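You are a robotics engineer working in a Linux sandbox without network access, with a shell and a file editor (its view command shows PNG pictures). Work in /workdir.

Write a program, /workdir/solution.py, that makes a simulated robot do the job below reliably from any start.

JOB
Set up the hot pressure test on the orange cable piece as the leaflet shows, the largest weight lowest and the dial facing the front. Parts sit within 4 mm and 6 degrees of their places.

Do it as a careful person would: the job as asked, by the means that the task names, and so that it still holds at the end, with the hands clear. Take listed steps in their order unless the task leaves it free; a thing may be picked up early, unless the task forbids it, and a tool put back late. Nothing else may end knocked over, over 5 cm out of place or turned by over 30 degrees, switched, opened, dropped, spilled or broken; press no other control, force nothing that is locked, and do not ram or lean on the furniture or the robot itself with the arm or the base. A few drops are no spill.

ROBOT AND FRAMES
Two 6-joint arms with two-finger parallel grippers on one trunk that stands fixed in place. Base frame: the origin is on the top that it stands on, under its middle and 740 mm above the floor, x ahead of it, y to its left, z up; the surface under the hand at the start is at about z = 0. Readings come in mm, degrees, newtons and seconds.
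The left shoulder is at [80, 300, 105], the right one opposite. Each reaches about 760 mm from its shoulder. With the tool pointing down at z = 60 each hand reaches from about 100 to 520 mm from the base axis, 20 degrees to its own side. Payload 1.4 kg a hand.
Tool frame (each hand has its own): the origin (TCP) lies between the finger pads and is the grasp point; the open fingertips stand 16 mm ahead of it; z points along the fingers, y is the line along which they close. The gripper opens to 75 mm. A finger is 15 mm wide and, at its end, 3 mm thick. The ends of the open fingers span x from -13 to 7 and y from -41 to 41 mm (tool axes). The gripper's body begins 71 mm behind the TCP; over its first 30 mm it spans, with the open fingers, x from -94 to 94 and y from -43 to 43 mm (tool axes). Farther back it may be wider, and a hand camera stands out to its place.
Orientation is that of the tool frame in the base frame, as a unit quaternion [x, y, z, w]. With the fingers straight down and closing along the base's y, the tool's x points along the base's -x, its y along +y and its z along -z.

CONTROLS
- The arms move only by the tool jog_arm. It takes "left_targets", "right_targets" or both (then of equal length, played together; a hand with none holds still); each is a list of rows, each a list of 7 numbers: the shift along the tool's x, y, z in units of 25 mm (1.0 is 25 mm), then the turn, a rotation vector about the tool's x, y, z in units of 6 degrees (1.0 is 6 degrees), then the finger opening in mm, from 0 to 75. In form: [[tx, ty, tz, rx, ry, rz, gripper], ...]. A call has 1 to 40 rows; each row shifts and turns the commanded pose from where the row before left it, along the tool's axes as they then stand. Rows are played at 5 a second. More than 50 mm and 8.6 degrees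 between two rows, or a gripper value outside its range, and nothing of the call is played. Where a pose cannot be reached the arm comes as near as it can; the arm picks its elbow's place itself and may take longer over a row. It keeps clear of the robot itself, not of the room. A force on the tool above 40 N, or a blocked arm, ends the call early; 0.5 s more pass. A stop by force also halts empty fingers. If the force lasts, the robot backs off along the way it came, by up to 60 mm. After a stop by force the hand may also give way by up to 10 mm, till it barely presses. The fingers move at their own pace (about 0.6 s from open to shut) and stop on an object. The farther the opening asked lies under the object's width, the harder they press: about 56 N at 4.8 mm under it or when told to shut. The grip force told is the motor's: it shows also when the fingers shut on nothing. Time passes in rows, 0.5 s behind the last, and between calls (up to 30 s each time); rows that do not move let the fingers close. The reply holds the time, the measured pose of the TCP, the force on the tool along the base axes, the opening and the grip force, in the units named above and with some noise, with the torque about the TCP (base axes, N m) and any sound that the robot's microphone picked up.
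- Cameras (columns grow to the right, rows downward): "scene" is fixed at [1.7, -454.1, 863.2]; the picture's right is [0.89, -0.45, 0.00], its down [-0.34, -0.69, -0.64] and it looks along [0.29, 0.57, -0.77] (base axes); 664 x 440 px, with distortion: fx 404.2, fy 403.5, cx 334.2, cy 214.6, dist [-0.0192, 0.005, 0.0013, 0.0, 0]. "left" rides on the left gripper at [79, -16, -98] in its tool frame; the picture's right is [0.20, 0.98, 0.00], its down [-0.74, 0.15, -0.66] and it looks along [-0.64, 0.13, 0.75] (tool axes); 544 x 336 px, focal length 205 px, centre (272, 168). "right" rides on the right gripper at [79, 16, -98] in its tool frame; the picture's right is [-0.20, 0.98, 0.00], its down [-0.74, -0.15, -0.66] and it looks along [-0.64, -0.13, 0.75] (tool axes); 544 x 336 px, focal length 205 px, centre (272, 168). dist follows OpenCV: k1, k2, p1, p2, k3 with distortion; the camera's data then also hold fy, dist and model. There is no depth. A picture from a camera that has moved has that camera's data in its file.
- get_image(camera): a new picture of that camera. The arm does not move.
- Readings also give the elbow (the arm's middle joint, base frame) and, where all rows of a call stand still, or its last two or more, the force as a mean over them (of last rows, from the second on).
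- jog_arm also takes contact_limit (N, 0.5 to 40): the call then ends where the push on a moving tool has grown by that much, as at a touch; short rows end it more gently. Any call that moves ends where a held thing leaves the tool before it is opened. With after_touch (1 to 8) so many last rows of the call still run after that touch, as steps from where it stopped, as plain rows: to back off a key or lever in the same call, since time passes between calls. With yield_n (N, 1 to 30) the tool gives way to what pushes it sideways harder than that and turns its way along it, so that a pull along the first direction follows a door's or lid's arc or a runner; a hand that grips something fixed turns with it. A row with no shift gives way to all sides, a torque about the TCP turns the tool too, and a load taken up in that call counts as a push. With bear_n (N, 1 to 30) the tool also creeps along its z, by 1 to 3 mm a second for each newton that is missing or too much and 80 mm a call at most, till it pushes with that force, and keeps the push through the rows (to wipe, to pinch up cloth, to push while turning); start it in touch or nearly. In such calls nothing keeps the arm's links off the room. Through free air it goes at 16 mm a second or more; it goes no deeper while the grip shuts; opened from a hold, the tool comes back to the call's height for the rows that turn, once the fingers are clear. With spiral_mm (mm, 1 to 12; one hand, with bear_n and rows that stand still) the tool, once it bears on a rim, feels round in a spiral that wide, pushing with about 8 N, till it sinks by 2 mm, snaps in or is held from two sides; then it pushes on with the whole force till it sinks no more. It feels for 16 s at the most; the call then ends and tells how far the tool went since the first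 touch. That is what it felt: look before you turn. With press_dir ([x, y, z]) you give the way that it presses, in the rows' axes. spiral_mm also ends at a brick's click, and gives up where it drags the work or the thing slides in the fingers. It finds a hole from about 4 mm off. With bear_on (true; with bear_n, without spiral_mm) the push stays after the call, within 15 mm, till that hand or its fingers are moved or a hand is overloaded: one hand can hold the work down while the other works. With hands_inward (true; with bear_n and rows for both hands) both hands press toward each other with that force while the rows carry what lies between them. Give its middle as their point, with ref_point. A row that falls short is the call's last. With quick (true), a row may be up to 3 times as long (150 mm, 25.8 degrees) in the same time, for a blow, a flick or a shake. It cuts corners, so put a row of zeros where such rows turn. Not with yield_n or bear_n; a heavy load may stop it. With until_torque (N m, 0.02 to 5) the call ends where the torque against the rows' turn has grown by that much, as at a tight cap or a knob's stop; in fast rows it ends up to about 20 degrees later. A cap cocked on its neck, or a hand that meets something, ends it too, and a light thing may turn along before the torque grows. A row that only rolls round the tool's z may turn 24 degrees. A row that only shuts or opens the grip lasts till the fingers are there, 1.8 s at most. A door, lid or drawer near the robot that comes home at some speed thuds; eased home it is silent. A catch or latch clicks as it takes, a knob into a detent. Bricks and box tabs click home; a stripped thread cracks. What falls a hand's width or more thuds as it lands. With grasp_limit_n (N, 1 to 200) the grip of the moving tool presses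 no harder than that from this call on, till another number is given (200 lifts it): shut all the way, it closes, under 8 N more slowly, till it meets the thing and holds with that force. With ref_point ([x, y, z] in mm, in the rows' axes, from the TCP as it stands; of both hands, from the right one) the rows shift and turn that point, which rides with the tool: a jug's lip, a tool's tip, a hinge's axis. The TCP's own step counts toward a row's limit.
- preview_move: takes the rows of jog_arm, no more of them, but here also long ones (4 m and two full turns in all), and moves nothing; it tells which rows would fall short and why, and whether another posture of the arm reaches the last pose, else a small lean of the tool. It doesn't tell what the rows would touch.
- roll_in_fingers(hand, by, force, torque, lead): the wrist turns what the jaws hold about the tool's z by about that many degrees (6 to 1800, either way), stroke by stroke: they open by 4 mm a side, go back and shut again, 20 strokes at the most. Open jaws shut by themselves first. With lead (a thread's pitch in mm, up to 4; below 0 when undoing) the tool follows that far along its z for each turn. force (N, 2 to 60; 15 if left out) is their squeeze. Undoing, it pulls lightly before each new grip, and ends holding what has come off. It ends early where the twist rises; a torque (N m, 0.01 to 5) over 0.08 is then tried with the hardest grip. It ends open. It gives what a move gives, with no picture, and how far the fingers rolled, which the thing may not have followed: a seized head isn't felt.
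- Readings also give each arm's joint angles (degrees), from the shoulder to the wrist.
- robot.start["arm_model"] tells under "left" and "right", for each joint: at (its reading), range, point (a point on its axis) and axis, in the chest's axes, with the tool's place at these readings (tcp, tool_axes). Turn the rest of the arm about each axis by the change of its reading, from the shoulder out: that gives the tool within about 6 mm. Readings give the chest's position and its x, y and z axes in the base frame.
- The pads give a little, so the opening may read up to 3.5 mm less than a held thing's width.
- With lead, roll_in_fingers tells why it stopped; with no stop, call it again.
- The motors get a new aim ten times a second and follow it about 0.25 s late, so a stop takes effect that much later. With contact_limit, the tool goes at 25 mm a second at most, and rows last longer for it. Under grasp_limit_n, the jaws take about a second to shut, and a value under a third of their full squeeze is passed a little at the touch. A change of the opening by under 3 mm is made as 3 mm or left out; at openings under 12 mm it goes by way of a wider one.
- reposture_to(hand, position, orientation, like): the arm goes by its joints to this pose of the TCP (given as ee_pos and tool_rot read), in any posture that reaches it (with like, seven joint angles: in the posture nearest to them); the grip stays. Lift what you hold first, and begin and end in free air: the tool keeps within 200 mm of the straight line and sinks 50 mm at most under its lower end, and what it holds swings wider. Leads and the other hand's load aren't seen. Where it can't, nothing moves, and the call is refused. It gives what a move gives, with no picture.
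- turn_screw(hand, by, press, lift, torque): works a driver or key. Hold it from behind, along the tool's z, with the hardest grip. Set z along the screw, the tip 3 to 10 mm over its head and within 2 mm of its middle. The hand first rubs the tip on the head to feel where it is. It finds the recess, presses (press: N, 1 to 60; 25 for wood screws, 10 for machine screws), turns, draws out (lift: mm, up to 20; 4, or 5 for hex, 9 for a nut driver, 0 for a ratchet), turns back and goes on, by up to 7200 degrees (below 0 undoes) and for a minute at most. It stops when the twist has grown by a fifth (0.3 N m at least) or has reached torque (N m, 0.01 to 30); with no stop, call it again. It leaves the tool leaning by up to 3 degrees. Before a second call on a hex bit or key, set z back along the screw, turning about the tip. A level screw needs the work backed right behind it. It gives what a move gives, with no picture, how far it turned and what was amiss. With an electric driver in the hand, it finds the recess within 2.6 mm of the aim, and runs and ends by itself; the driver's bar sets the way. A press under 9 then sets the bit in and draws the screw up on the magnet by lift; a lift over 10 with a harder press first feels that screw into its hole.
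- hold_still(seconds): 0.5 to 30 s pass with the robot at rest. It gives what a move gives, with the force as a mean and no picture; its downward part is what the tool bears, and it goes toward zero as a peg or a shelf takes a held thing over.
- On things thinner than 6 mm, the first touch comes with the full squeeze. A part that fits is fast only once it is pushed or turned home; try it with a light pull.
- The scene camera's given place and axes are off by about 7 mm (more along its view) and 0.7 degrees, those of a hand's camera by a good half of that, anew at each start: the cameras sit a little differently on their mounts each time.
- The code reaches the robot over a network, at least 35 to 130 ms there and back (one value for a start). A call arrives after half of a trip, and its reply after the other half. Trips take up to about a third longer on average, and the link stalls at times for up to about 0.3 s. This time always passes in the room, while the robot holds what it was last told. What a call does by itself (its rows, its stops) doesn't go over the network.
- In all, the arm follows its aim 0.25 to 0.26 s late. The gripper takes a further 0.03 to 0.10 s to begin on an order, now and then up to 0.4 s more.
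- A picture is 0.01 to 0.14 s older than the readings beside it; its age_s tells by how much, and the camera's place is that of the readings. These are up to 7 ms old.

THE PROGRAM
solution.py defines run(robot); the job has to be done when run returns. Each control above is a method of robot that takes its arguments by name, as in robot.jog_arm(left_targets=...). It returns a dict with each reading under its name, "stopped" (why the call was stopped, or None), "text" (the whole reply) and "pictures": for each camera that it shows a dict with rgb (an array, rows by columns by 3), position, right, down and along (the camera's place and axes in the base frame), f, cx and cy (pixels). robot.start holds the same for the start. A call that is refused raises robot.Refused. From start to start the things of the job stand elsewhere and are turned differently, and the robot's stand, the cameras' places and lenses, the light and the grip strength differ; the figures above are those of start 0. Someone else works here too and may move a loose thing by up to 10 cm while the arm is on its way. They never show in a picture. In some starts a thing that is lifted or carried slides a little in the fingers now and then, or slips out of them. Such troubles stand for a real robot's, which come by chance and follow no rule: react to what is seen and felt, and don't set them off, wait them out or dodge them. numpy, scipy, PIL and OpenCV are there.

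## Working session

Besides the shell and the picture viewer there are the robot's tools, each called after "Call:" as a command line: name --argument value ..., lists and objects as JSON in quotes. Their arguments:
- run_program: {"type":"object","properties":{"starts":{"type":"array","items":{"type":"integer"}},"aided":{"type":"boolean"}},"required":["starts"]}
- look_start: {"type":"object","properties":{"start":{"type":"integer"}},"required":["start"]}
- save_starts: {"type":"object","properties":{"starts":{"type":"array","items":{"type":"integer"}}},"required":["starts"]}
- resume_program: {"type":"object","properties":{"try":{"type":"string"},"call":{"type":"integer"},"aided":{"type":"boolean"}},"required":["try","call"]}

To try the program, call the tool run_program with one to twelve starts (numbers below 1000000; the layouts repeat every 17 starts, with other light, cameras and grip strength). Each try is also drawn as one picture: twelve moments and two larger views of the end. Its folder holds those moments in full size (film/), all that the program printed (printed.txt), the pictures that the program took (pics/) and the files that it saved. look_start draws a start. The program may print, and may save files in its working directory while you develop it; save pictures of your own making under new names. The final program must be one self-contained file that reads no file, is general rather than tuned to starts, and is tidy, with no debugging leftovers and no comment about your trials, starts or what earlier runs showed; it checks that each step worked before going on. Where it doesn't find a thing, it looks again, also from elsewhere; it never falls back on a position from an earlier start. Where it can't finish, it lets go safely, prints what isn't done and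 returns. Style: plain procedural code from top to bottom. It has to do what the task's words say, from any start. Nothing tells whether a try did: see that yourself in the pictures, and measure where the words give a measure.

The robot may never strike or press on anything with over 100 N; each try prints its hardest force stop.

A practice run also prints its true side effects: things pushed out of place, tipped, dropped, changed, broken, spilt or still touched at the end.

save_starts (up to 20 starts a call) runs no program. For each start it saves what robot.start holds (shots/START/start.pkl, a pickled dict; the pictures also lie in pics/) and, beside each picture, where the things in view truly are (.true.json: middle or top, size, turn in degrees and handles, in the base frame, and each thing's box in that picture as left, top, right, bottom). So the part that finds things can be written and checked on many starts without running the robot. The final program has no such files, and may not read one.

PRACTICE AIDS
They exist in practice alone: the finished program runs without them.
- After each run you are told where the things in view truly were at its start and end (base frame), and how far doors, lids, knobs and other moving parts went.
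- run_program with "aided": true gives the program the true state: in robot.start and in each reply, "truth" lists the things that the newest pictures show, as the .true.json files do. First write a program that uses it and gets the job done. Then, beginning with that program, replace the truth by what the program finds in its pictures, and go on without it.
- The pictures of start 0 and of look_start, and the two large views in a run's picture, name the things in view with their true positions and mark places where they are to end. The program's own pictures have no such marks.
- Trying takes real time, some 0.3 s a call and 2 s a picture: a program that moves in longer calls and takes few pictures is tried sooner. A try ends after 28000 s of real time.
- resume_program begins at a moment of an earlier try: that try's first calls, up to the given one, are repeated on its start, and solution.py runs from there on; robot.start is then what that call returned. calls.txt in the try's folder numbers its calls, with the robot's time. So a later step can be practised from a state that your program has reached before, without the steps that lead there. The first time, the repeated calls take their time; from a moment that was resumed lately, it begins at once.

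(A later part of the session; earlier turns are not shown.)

Call:
run_program --starts '[1,2,3,4,5,6,11,13,14,15]' --aided true

```text
start 1: the program ran to its end; ended at 53 s after 38 calls; force stops 0; side effects: none; picture: runs/008_start1/film.png
truly, at the start (base frame, mm): guide rod middle [411.0, 359.0, 83.0], turned -71.0 degrees; guide rod middle [428.0, 312.0, 83.0], turned -71.0 degrees; cable test piece middle [458.0, -264.0, 31.0], turned 20.0 degrees; load yoke middle [229.0, -48.0, 35.0], turned -11.0 degrees; large ring weight middle [255.0, -177.0, 6.0], turned 53.0 degrees; medium ring weight middle [221.0, -92.0, 5.0], turned -113.0 degrees; small ring weight middle [279.0, -266.0, 4.0], turned -80.0 degrees; gauge bridge middle [427.0, 22.0, 11.0], turned 49.0 degrees; dent gauge middle [231.0, 293.0, 10.0], turned 146.0 degrees; drilled plywood holder middle [431.0, 303.0, 24.0], turned -71.0 degrees; plywood yoke rest middle [428.0, -181.0, 17.0], turned -70.0 degrees; leaflet middle [628.0, 184.0, 133.0], turned -88.0 degrees; pressure rig base middle [300.0, 80.0, 22.0], turned -90.0 degrees
truly, at the end (base frame, mm): guide rod middle [411.0, 359.0, 83.0], turned -71.0 degrees; guide rod middle [428.0, 312.0, 83.0], turned -71.0 degrees; cable test piece middle [458.0, -264.0, 31.0], turned 20.0 degrees; load yoke middle [229.0, -48.0, 35.0], turned -11.0 degrees; large ring weight middle [255.0, -177.0, 6.0], turned 53.0 degrees; medium ring weight middle [221.0, -92.0, 5.0], turned -113.0 degrees; small ring weight middle [279.0, -266.0, 4.0], turned -80.0 degrees; gauge bridge middle [427.0, 22.0, 11.0], turned 49.0 degrees; dent gauge middle [231.0, 293.0, 10.0], turned 146.0 degrees; drilled plywood holder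 middle [431.0, 303.0, 24.0], turned -71.0 degrees; plywood yoke rest middle [428.0, -181.0, 17.0], turned -70.0 degrees; pressure rig base middle [300.0, 80.0, 22.0], turned -90.0 degrees; leaflet middle [628.0, 184.0, 133.0], turned -88.0 degrees

start 2: the program ran to its end; ended at 58 s after 38 calls; force stops 0; side effects: none; picture: runs/008_start2/film.png
truly, at the start (base frame, mm): guide rod middle [422.0, 333.0, 83.0], turned -66.0 degrees; guide rod middle [442.0, 287.0, 83.0], turned -66.0 degrees; cable test piece middle [379.0, -313.0, 31.0], turned 0.0 degrees; load yoke middle [163.0, 10.0, 37.0], turned 103.0 degrees; large ring weight middle [289.0, -199.0, 6.0], turned -79.0 degrees; medium ring weight middle [179.0, 19.0, 5.0], turned -120.0 degrees; small ring weight middle [214.0, -145.0, 4.0], turned -98.0 degrees; gauge bridge middle [197.0, 205.0, 11.0], turned 79.0 degrees; dent gauge middle [469.0, 23.0, 10.0], turned 142.0 degrees; drilled plywood holder middle [446.0, 278.0, 24.0], turned -66.0 degrees; plywood yoke rest middle [379.0, -225.0, 17.0], turned -90.0 degrees; pressure rig base middle [300.0, 80.0, 22.0], turned -90.0 degrees; leaflet middle [661.0, 123.0, 133.0], turned -91.0 degrees
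truly, at the end (base frame, mm): guide rod middle [422.0, 333.0, 83.0], turned -66.0 degrees; guide rod middle [442.0, 287.0, 83.0], turned -66.0 degrees; cable test piece middle [379.0, -313.0, 31.0], turned 0.0 degrees; load yoke middle [163.0, 10.0, 37.0], turned 103.0 degrees; large ring weight middle [289.0, -199.0, 6.0], turned -79.0 degrees; medium ring weight middle [179.0, 19.0, 5.0], turned -120.0 degrees; small ring weight middle [214.0, -145.0, 4.0], turned -98.0 degrees; gauge bridge middle [197.0, 205.0, 11.0], turned 79.0 degrees; dent gauge middle [469.0, 23.0, 10.0], turned 142.0 degrees; plywood yoke rest middle [379.0, -225.0, 17.0], turned -90.0 degrees; drilled plywood holder middle [446.0, 278.0, 24.0], turned -66.0 degrees; pressure rig base middle [300.0, 80.0, 22.0], turned -90.0 degrees

start 3: the program ran to its end; ended at 53 s after 38 calls; force stops 0; side effects: none; picture: runs/008_start3/film.png
truly, at the start (base frame, mm): guide rod middle [408.0, 367.0, 83.0], turned -99.0 degrees; guide rod middle [400.0, 317.0, 83.0], turned -99.0 degrees; cable test piece middle [442.0, -343.0, 31.0], turned 6.0 degrees; load yoke middle [199.0, -310.0, 37.0], turned -89.0 degrees; large ring weight middle [333.0, -258.0, 6.0], turned -80.0 degrees; medium ring weight middle [404.0, -69.0, 5.0], turned -153.0 degrees; small ring weight middle [256.0, -198.0, 4.0], turned -99.0 degrees; gauge bridge middle [265.0, 325.0, 11.0], turned 22.0 degrees; dent gauge middle [463.0, 57.0, 10.0], turned 34.0 degrees; drilled plywood holder middle [398.0, 308.0, 24.0], turned -99.0 degrees; plywood yoke rest middle [433.0, -256.0, 17.0], turned -84.0 degrees; pressure rig base middle [300.0, 30.0, 22.0], turned -90.0 degrees; leaflet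 middle [610.0, 13.0, 133.0], turned -89.0 degrees
truly, at the end (base frame, mm): guide rod middle [408.0, 367.0, 83.0], turned -99.0 degrees; guide rod middle [400.0, 317.0, 83.0], turned -99.0 degrees; cable test piece middle [442.0, -343.0, 31.0], turned 6.0 degrees; load yoke middle [199.0, -310.0, 37.0], turned -89.0 degrees; large ring weight middle [333.0, -258.0, 6.0], turned -80.0 degrees; medium ring weight middle [404.0, -69.0, 5.0], turned -153.0 degrees; small ring weight middle [256.0, -198.0, 4.0], turned -99.0 degrees; gauge bridge middle [265.0, 325.0, 11.0], turned 22.0 degrees; dent gauge middle [463.0, 57.0, 10.0], turned 34.0 degrees; drilled plywood holder middle [398.0, 308.0, 24.0], turned -99.0 degrees; plywood yoke rest middle [433.0, -256.0, 17.0], turned -84.0 degrees; pressure rig base middle [300.0, 30.0, 22.0], turned -90.0 degrees

start 4: the program ran to its end; ended at 57 s after 38 calls; force stops 0; side effects: none; picture: runs/008_start4/film.png
truly, at the start (base frame, mm): guide rod middle [695.0, -137.0, 83.0], turned -166.0 degrees; guide rod middle [647.0, -149.0, 83.0], turned -166.0 degrees; cable test piece middle [133.0, -101.0, 31.0], turned -103.0 degrees; load yoke middle [77.0, 81.0, 37.0], turned 171.0 degrees; large ring weight middle [247.0, 19.0, 6.0], turned -155.0 degrees; medium ring weight middle [342.0, 58.0, 5.0], turned 139.0 degrees; small ring weight middle [146.0, 135.0, 4.0], turned -174.0 degrees; gauge bridge middle [621.0, 105.0, 11.0], turned -73.0 degrees; dent gauge middle [418.0, -156.0, 10.0], turned -59.0 degrees; leaflet middle [366.0, -373.0, 133.0], turned -176.0 degrees; plywood yoke rest middle [219.0, -121.0, 17.0], turned 167.0 degrees; pressure rig base middle [480.0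, 0.0, 22.0], turned 180.0 degrees; drilled plywood holder middle [637.0, -151.0, 24.0], turned -166.0 degrees
truly, at the end (base frame, mm): guide rod middle [695.0, -137.0, 83.0], turned -166.0 degrees; guide rod middle [647.0, -149.0, 83.0], turned -166.0 degrees; cable test piece middle [133.0, -101.0, 31.0], turned -103.0 degrees; load yoke middle [77.0, 81.0, 37.0], turned 171.0 degrees; large ring weight middle [247.0, 19.0, 6.0], turned -155.0 degrees; medium ring weight middle [342.0, 58.0, 5.0], turned 139.0 degrees; small ring weight middle [146.0, 135.0, 4.0], turned -174.0 degrees; gauge bridge middle [621.0, 105.0, 11.0], turned -73.0 degrees; dent gauge middle [418.0, -156.0, 10.0], turned -59.0 degrees; leaflet middle [366.0, -373.0, 133.0], turned -176.0 degrees; plywood yoke rest middle [219.0, -121.0, 17.0], turned 167.0 degrees; pressure rig base middle [480.0, 0.0, 22.0], turned 180.0 degrees

start 5: the program ran to its end; ended at 59 s after 38 calls; force stops 0; side effects: none; picture: runs/008_start5/film.png
truly, at the start (base frame, mm): guide rod middle [351.0, 41.0, 83.0], turned -127.0 degrees; guide rod middle [321.0, 1.0, 83.0], turned -127.0 degrees; cable test piece middle [315.0, -559.0, 31.0], turned 8.0 degrees; load yoke middle [129.0, -678.0, 12.0], turned -154.0 degrees; large ring weight middle [150.0, -474.0, 6.0], turned 42.0 degrees; medium ring weight middle [140.0, -387.0, 5.0], turned -76.0 degrees; small ring weight middle [153.0, -577.0, 4.0], turned -100.0 degrees; gauge bridge middle [-22.0, -159.0, 11.0], turned -83.0 degrees; dent gauge middle [345.0, -205.0, 10.0], turned 154.0 degrees; leaflet middle [537.0, -282.0, 133.0], turned -98.0 degrees; plywood yoke rest middle [302.0, -472.0, 17.0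], turned -82.0 degrees; pressure rig base middle [200.0, -220.0, 22.0], turned -90.0 degrees; drilled plywood holder middle [315.0, -7.0, 24.0], turned -127.0 degrees
truly, at the end (base frame, mm): guide rod middle [351.0, 41.0, 83.0], turned -127.0 degrees; guide rod middle [321.0, 1.0, 83.0], turned -127.0 degrees; cable test piece middle [315.0, -559.0, 31.0], turned 8.0 degrees; load yoke middle [129.0, -678.0, 12.0], turned -154.0 degrees; large ring weight middle [150.0, -474.0, 6.0], turned 42.0 degrees; medium ring weight middle [140.0, -387.0, 5.0], turned -76.0 degrees; small ring weight middle [153.0, -577.0, 4.0], turned -100.0 degrees; gauge bridge middle [-22.0, -159.0, 11.0], turned -83.0 degrees; dent gauge middle [345.0, -205.0, 10.0], turned 154.0 degrees; pressure rig base middle [200.0, -220.0, 22.0], turned -90.0 degrees; plywood yoke rest middle [302.0, -472.0, 17.0], turned -82.0 degrees; leaflet middle [537.0, -282.0, 133.0], turned -98.0 degrees; drilled plywood holder middle [315.0, -7.0, 24.0], turned -127.0 degrees

start 6: the program ran to its end; ended at 56 s after 38 calls; force stops 0; side effects: none; picture: runs/008_start6/film.png
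truly, at the start (base frame, mm): guide rod middle [268.0, 423.0, 83.0], turned -80.0 degrees; guide rod middle [277.0, 374.0, 83.0], turned -80.0 degrees; cable test piece middle [379.0, -252.0, 31.0], turned -26.0 degrees; load yoke middle [508.0, -136.0, 40.0], turned 112.0 degrees; large ring weight middle [215.0, -200.0, 6.0], turned -105.0 degrees; medium ring weight middle [156.0, -53.0, 5.0], turned -65.0 degrees; small ring weight middle [283.0, -186.0, 4.0], turned -107.0 degrees; gauge bridge middle [378.0, 466.0, 11.0], turned 96.0 degrees; dent gauge middle [183.0, 66.0, 10.0], turned 90.0 degrees; plywood yoke rest middle [418.0, -174.0, 17.0], turned -116.0 degrees; drilled plywood holder middle [279.0, 364.0, 24.0], turned -80.0 degrees; pressure rig base middle [300.0, 80.0, 22.0], turned -90.0 degrees
truly, at the end (base frame, mm): guide rod middle [268.0, 423.0, 83.0], turned -80.0 degrees; guide rod middle [277.0, 374.0, 83.0], turned -80.0 degrees; cable test piece middle [379.0, -252.0, 31.0], turned -26.0 degrees; load yoke middle [508.0, -136.0, 40.0], turned 112.0 degrees; large ring weight middle [215.0, -200.0, 6.0], turned -105.0 degrees; medium ring weight middle [156.0, -53.0, 5.0], turned -65.0 degrees; small ring weight middle [283.0, -186.0, 4.0], turned -107.0 degrees; gauge bridge middle [378.0, 466.0, 11.0], turned 96.0 degrees; dent gauge middle [183.0, 66.0, 10.0], turned 90.0 degrees; drilled plywood holder middle [279.0, 364.0, 24.0], turned -80.0 degrees; plywood yoke rest middle [418.0, -174.0, 17.0], turned -116.0 degrees; pressure rig base middle [300.0, 80.0, 22.0], turned -90.0 degrees

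start 11: the program ran to its end; ended at 53 s after 38 calls; force stops 0; side effects: none; picture: runs/008_start11/film.png
truly, at the start (base frame, mm): guide rod middle [299.0, 375.0, 83.0], turned -54.0 degrees; guide rod middle [329.0, 335.0, 83.0], turned -54.0 degrees; cable test piece middle [329.0, -361.0, 31.0], turned -13.0 degrees; load yoke middle [338.0, -194.0, 49.0], turned 151.0 degrees; large ring weight middle [140.0, -189.0, 6.0], turned -80.0 degrees; medium ring weight middle [216.0, -145.0, 5.0], turned 149.0 degrees; small ring weight middle [194.0, -338.0, 4.0], turned -71.0 degrees; gauge bridge middle [72.0, 158.0, 11.0], turned -1.0 degrees; dent gauge middle [402.0, 20.0, 10.0], turned 80.0 degrees; drilled plywood holder middle [335.0, 327.0, 24.0], turned -54.0 degrees; plywood yoke rest middle [348.0, -275.0, 17.0], turned -103.0 degrees; leaflet middle [610.0, 99.0, 133.0], turned -92.0 degrees; pressure rig base middle [250.0, 30.0, 22.0], turned -90.0 degrees
truly, at the end (base frame, mm): guide rod middle [299.0, 375.0, 83.0], turned -54.0 degrees; guide rod middle [329.0, 335.0, 83.0], turned -54.0 degrees; cable test piece middle [329.0, -361.0, 31.0], turned -13.0 degrees; load yoke middle [338.0, -194.0, 49.0], turned 151.0 degrees; large ring weight middle [140.0, -189.0, 6.0], turned -80.0 degrees; medium ring weight middle [216.0, -145.0, 5.0], turned 149.0 degrees; small ring weight middle [194.0, -338.0, 4.0], turned -71.0 degrees; gauge bridge middle [72.0, 158.0, 11.0], turned -1.0 degrees; dent gauge middle [402.0, 20.0, 10.0], turned 80.0 degrees; drilled plywood holder middle [335.0, 327.0, 24.0], turned -54.0 degrees; plywood yoke rest middle [348.0, -275.0, 17.0], turned -103.0 degrees; pressure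 rig base middle [250.0, 30.0, 22.0], turned -90.0 degrees; leaflet middle [610.0, 99.0, 133.0], turned -92.0 degrees

start 13: the program ran to its end; ended at 52 s after 38 calls; force stops 0; side effects: none; picture: runs/008_start13/film.png
truly, at the start (base frame, mm): guide rod middle [382.0, 151.0, 83.0], turned -52.0 degrees; guide rod middle [413.0, 111.0, 83.0], turned -52.0 degrees; cable test piece middle [371.0, -503.0, 31.0], turned -12.0 degrees; load yoke middle [223.0, -304.0, 39.0], turned -154.0 degrees; large ring weight middle [176.0, -388.0, 6.0], turned -99.0 degrees; medium ring weight middle [261.0, -291.0, 5.0], turned -7.0 degrees; small ring weight middle [255.0, -387.0, 4.0], turned 18.0 degrees; gauge bridge middle [160.0, 46.0, 11.0], turned -30.0 degrees; dent gauge middle [186.0, -159.0, 10.0], turned 0.0 degrees; plywood yoke rest middle [389.0, -417.0, 17.0], turned -102.0 degrees; drilled plywood holder middle [419.0, 103.0, 24.0], turned -52.0 degrees; pressure rig base middle [300.0, -120.0, 22.0], turned -90.0 degrees; leaflet middle [651.0, -134.0, 133.0], turned -92.0 degrees
truly, at the end (base frame, mm): guide rod middle [413.0, 111.0, 83.0], turned -52.0 degrees; cable test piece middle [371.0, -503.0, 31.0], turned -12.0 degrees; load yoke middle [223.0, -304.0, 39.0], turned -154.0 degrees; large ring weight middle [176.0, -388.0, 6.0], turned -99.0 degrees; medium ring weight middle [261.0, -291.0, 5.0], turned -7.0 degrees; small ring weight middle [255.0, -387.0, 4.0], turned 18.0 degrees; gauge bridge middle [160.0, 46.0, 11.0], turned -30.0 degrees; dent gauge middle [186.0, -159.0, 10.0], turned 0.0 degrees; plywood yoke rest middle [389.0, -417.0, 17.0], turned -102.0 degrees; drilled plywood holder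 middle [419.0, 103.0, 24.0], turned -52.0 degrees; pressure rig base middle [300.0, -120.0, 22.0], turned -90.0 degrees; leaflet middle [651.0, -134.0, 133.0], turned -92.0 degrees

start 14: the program ran to its end; ended at 56 s after 38 calls; force stops 0; side effects: none; picture: runs/008_start14/film.png
truly, at the start (base frame, mm): guide rod middle [438.0, 417.0, 83.0], turned -94.0 degrees; cable test piece middle [447.0, -290.0, 31.0], turned 8.0 degrees; load yoke middle [542.0, -124.0, 12.0], turned -99.0 degrees; large ring weight middle [184.0, -188.0, 6.0], turned -87.0 degrees; medium ring weight middle [261.0, -96.0, 5.0], turned -127.0 degrees; small ring weight middle [249.0, -176.0, 4.0], turned -67.0 degrees; gauge bridge middle [203.0, 268.0, 11.0], turned -80.0 degrees; dent gauge middle [156.0, 131.0, 10.0], turned -61.0 degrees; drilled plywood holder middle [434.0, 357.0, 24.0], turned -94.0 degrees; plywood yoke rest middle [434.0, -203.0, 17.0], turned -82.0 degrees; pressure rig base middle [300.0, 80.0, 22.0], turned -90.0 degrees; leaflet middle [652.0, 93.0, 133.0], turned -88.0 degrees
truly, at the end (base frame, mm): guide rod middle [438.0, 417.0, 83.0], turned -94.0 degrees; guide rod middle [435.0, 367.0, 83.0], turned -94.0 degrees; cable test piece middle [447.0, -290.0, 31.0], turned 8.0 degrees; load yoke middle [542.0, -124.0, 12.0], turned -99.0 degrees; large ring weight middle [184.0, -188.0, 6.0], turned -87.0 degrees; medium ring weight middle [261.0, -96.0, 5.0], turned -127.0 degrees; small ring weight middle [249.0, -176.0, 4.0], turned -67.0 degrees; gauge bridge middle [203.0, 268.0, 11.0], turned -80.0 degrees; dent gauge middle [156.0, 131.0, 10.0], turned -61.0 degrees; drilled plywood holder middle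 [434.0, 357.0, 24.0], turned -94.0 degrees; plywood yoke rest middle [434.0, -203.0, 17.0], turned -82.0 degrees; pressure rig base middle [300.0, 80.0, 22.0], turned -90.0 degrees

start 15: the program ran to its end; ended at 55 s after 38 calls; force stops 0; side effects: none; picture: runs/008_start15/film.png
truly, at the start (base frame, mm): guide rod middle [379.0, 492.0, 83.0], turned -97.0 degrees; guide rod middle [372.0, 442.0, 83.0], turned -97.0 degrees; cable test piece middle [443.0, -191.0, 31.0], turned 4.0 degrees; load yoke middle [324.0, -6.0, 37.0], turned -162.0 degrees; large ring weight middle [186.0, 17.0, 6.0], turned -102.0 degrees; medium ring weight middle [294.0, 15.0, 5.0], turned 2.0 degrees; small ring weight middle [127.0, -186.0, 4.0], turned 110.0 degrees; gauge bridge middle [217.0, 389.0, 11.0], turned 125.0 degrees; dent gauge middle [420.0, 128.0, 10.0], turned 154.0 degrees; drilled plywood holder middle [371.0, 432.0, 24.0], turned -97.0 degrees; plywood yoke rest middle [436.0, -103.0, 17.0], turned -86.0 degrees; pressure rig base middle [300.0, 180.0, 22.0], turned -90.0 degrees; leaflet middle [617.0, 303.0, 133.0], turned -91.0 degrees
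truly, at the end (base frame, mm): guide rod middle [379.0, 492.0, 83.0], turned -97.0 degrees; guide rod middle [372.0, 442.0, 83.0], turned -97.0 degrees; cable test piece middle [443.0, -191.0, 31.0], turned 4.0 degrees; load yoke middle [324.0, -6.0, 37.0], turned -162.0 degrees; medium ring weight middle [294.0, 15.0, 5.0], turned 2.0 degrees; gauge bridge middle [217.0, 389.0, 11.0], turned 125.0 degrees; dent gauge middle [420.0, 128.0, 10.0], turned 154.0 degrees; pressure rig base middle [300.0, 180.0, 22.0], turned -90.0 degrees; drilled plywood holder middle [371.0, 432.0, 24.0], turned -97.0 degrees; plywood yoke rest middle [436.0, -103.0, 17.0], turned -86.0 degrees; leaflet middle [617.0, 303.0, 133.0], turned -91.0 degrees
```

```bash
ls /workdir/runs
```

```text
002_start1
003_start3
004_start3
005_start0
006_start15
007_start15
008_start1
008_start11
008_start13
008_start14
008_start15
008_start2
008_start3
008_start4
008_start5
008_start6
```

```bash
cd /workdir && ls && wc -l *.py && cat lib0.py lib1.py
```

```text
bundle.py
c0.pkl
c1.pkl
eng.py
lib0.py
lib1.py
models.py
mont.py
off.py
pics
runs
shots
solution.py
start0
t1.py
t2.py
t3.py
t4.py
t5.py
t6.py
v
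   51 bundle.py
   90 eng.py
   49 lib0.py
   40 lib1.py
   22 models.py
   16 mont.py
   63 off.py
  115 solution.py
   17 t1.py
   10 t2.py
   12 t3.py
   30 t4.py
   30 t5.py
   11 t6.py
  556 total
import numpy as np, cv2, pickle, time
from scipy.spatial.transform import Rotation as Rot
from scipy.optimize import least_squares
np.set_printoptions(precision=2,suppress=True,linewidth=160)
def rv(v): return Rot.from_rotvec(v).as_matrix()
def Rz(d): return rv([0,0,np.radians(d)])
def Ry(d): return rv([0,np.radians(d),0])
def Rx(d): return rv([np.radians(d),0,0])
DOWN=np.diag([-1.,1,-1])
def pose(r,h): return np.array(r[h+'_ee_pos'],float),Rot.from_quat(r[h+'_tool_rot']).as_matrix()
def fk(M,q):
    R=np.eye(3);t=np.zeros(3)
    for i in range(7):
        if i==2: continue
        a=np.array(M['axis'][i]);a=a/np.linalg.norm(a);p=np.array(M['point'][i])
        Ri=rv(a*np.radians(q[i]-M['at'][i]))
        t=t+R@(p-Ri@p);R=R@Ri
    return R@np.array(M['tcp'])+t+[0,0,105],R@np.array(M['tool_axes']).T
LOG=[]
def keep(tag,r):
    LOG.append((tag,r))
def dump():
    pickle.dump(LOG,open('log.pkl','wb'))
R0=np.array([[0,0,1.],[0,1,0],[-1,0,0]])
SIDE={'left':1,'right':-1}
LO=np.array([-148,-88,2,-88,-88,-118.]);HI=np.array([148,118,175,88,88,118.])
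def joints(r,h):
    a=r[h+'_joint angles'];s=SIDE[h]
    return np.array([-s*a[0],a[1],a[3],a[4],s*(a[5]-90),-s*a[6]])
def chain(h,q):
    A=Rz(q[0]);o=np.array([60,300.*SIDE[h],0])
    sh=o+A@[20,0,105];B=A@Ry(q[1]);el=sh+B@[0,0,264]
    C=B@Ry(q[2]-90);wr=el+C@[245,0,60];D=C@Ry(q[3]);w=wr+D@[74,0,0]
    R=D@Rz(q[4])@Rx(q[5])@R0
    return w+R@[44,0,166.3],R,(sh,el,wr,w)
def ik(h,p,R):
    w=np.asarray(p)-R@[44,0,166.3]-[60,300*SIDE[h],0]
    psi=np.degrees(np.arctan2(w[1],w[0]));L=Rz(-psi)@R;z=L[:,2]
    phi=np.degrees(np.arcsin(np.clip(z[1],-1,1)));th=np.degrees(np.arctan2(-z[2],z[0]))
    X=(Ry(th)@Rz(phi)).T@L@R0.T;rho=np.degrees(np.arctan2(X[2,1],X[1,1]))
    a=np.hypot(w[0],w[1])-20-74*np.cos(np.radians(th));b=w[2]-105+74*np.sin(np.radians(th))
    l1,l2=264,np.hypot(245,60);d=np.hypot(a,b);c=(d*d-l1*l1-l2*l2)/(2*l1*l2)
    if abs(c)>1: return None
    e=np.arccos(c);q2=np.degrees(np.arctan2(a,b)-np.arctan2(l2*np.sin(e),l1+l2*np.cos(e)))
    q4=np.degrees(e+np.arctan2(60,245))
    return np.array([psi,q2,q4,th+90-q2-q4,phi,rho])
def margin(h,p,R):
    q=ik(h,p,R)
    return -99 if q is None else min((q-LO).min(),(HI-q).min())
class Arm: pass
CMD={};GRIP={'left':75,'right':75}
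def rows_to(h,poses,grip=None):
    rows=[];p,R=CMD[h]
    for p1,R1 in poses:
        rows.append([*(R.T@(p1-p)/25),*(np.degrees(Rot.from_matrix(R.T@R1).as_rotvec())/6),GRIP[h] if grip is None else grip]);p,R=p1,R1
    return [[float(x) for x in r] for r in rows]
def line(h,p1,R1,step=30,turn=7):
    p,R=CMD[h];p1=np.array(p1,float);w=Rot.from_matrix(R.T@R1).as_rotvec()
    n=int(max(np.linalg.norm(p1-p)/step,np.degrees(np.linalg.norm(w))/turn))+1
    return [(p+(p1-p)*k/n,R@rv(w*k/n)) for k in range(1,n+1)]
def play(robot,h,poses,grip=None,**kw):
    for i in range(0,len(poses),40):
        part=poses[i:i+40]
        r=robot.jog_arm(**{h+'_targets':rows_to(h,part,grip)},**kw)
        CMD[h]=part[-1]
        if r['stopped']: print('STOP',r['text']);CMD[h]=pose(r,h);break
    if grip is not None: GRIP[h]=grip
    return r
def tool(az,tilt): return Rz(az)@Ry(-tilt)@DOWN
def jpath(h,p1,R1,step=6):
    q0=ik(h,*CMD[h]);q1=ik(h,p1,R1)
    n=int(max(np.abs(q1-q0).max()/step*1.0,1))
    while True:
        P=[chain(h,q0+(q1-q0)*k/n)[:2] for k in range(n+1)]
        if max(np.linalg.norm(a[0]-b[0]) for a,b in zip(P,P[1:]))<35 and max(Rot.from_matrix(a[1].T@b[1]).magnitude() for a,b in zip(P,P[1:]))<np.radians(8): return P[1:]
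        n+=1
def shot(robot,h,tag,r=None,cam=None):
    if r is None: r=robot.hold_still(seconds=0.5)
    g=robot.get_image(camera=cam or h)
    d=dict(r);d.update(g);d['cmd']=dict(CMD);keep(tag,d);return d
def rise(robot,h):
    p,R=CMD[h];az=np.degrees(np.arctan2(p[1]-300*SIDE[h],p[0]-60));P=[]
    for z in np.arange(p[2]+8,232,8):
        for t in range(40):
            R1=Rz(az)@Ry(-t)@Rz(-az)@R
            if margin(h,[p[0],p[1],z],R1)>1.5: break
        P.append((np.array([p[0],p[1],z]),R1))
    return play(robot,h,P)
def polar(h,az,r,z,tilt): return np.array([60,300*SIDE[h],z])+Rz(az)@[r,0,0],tool(az,tilt)
```

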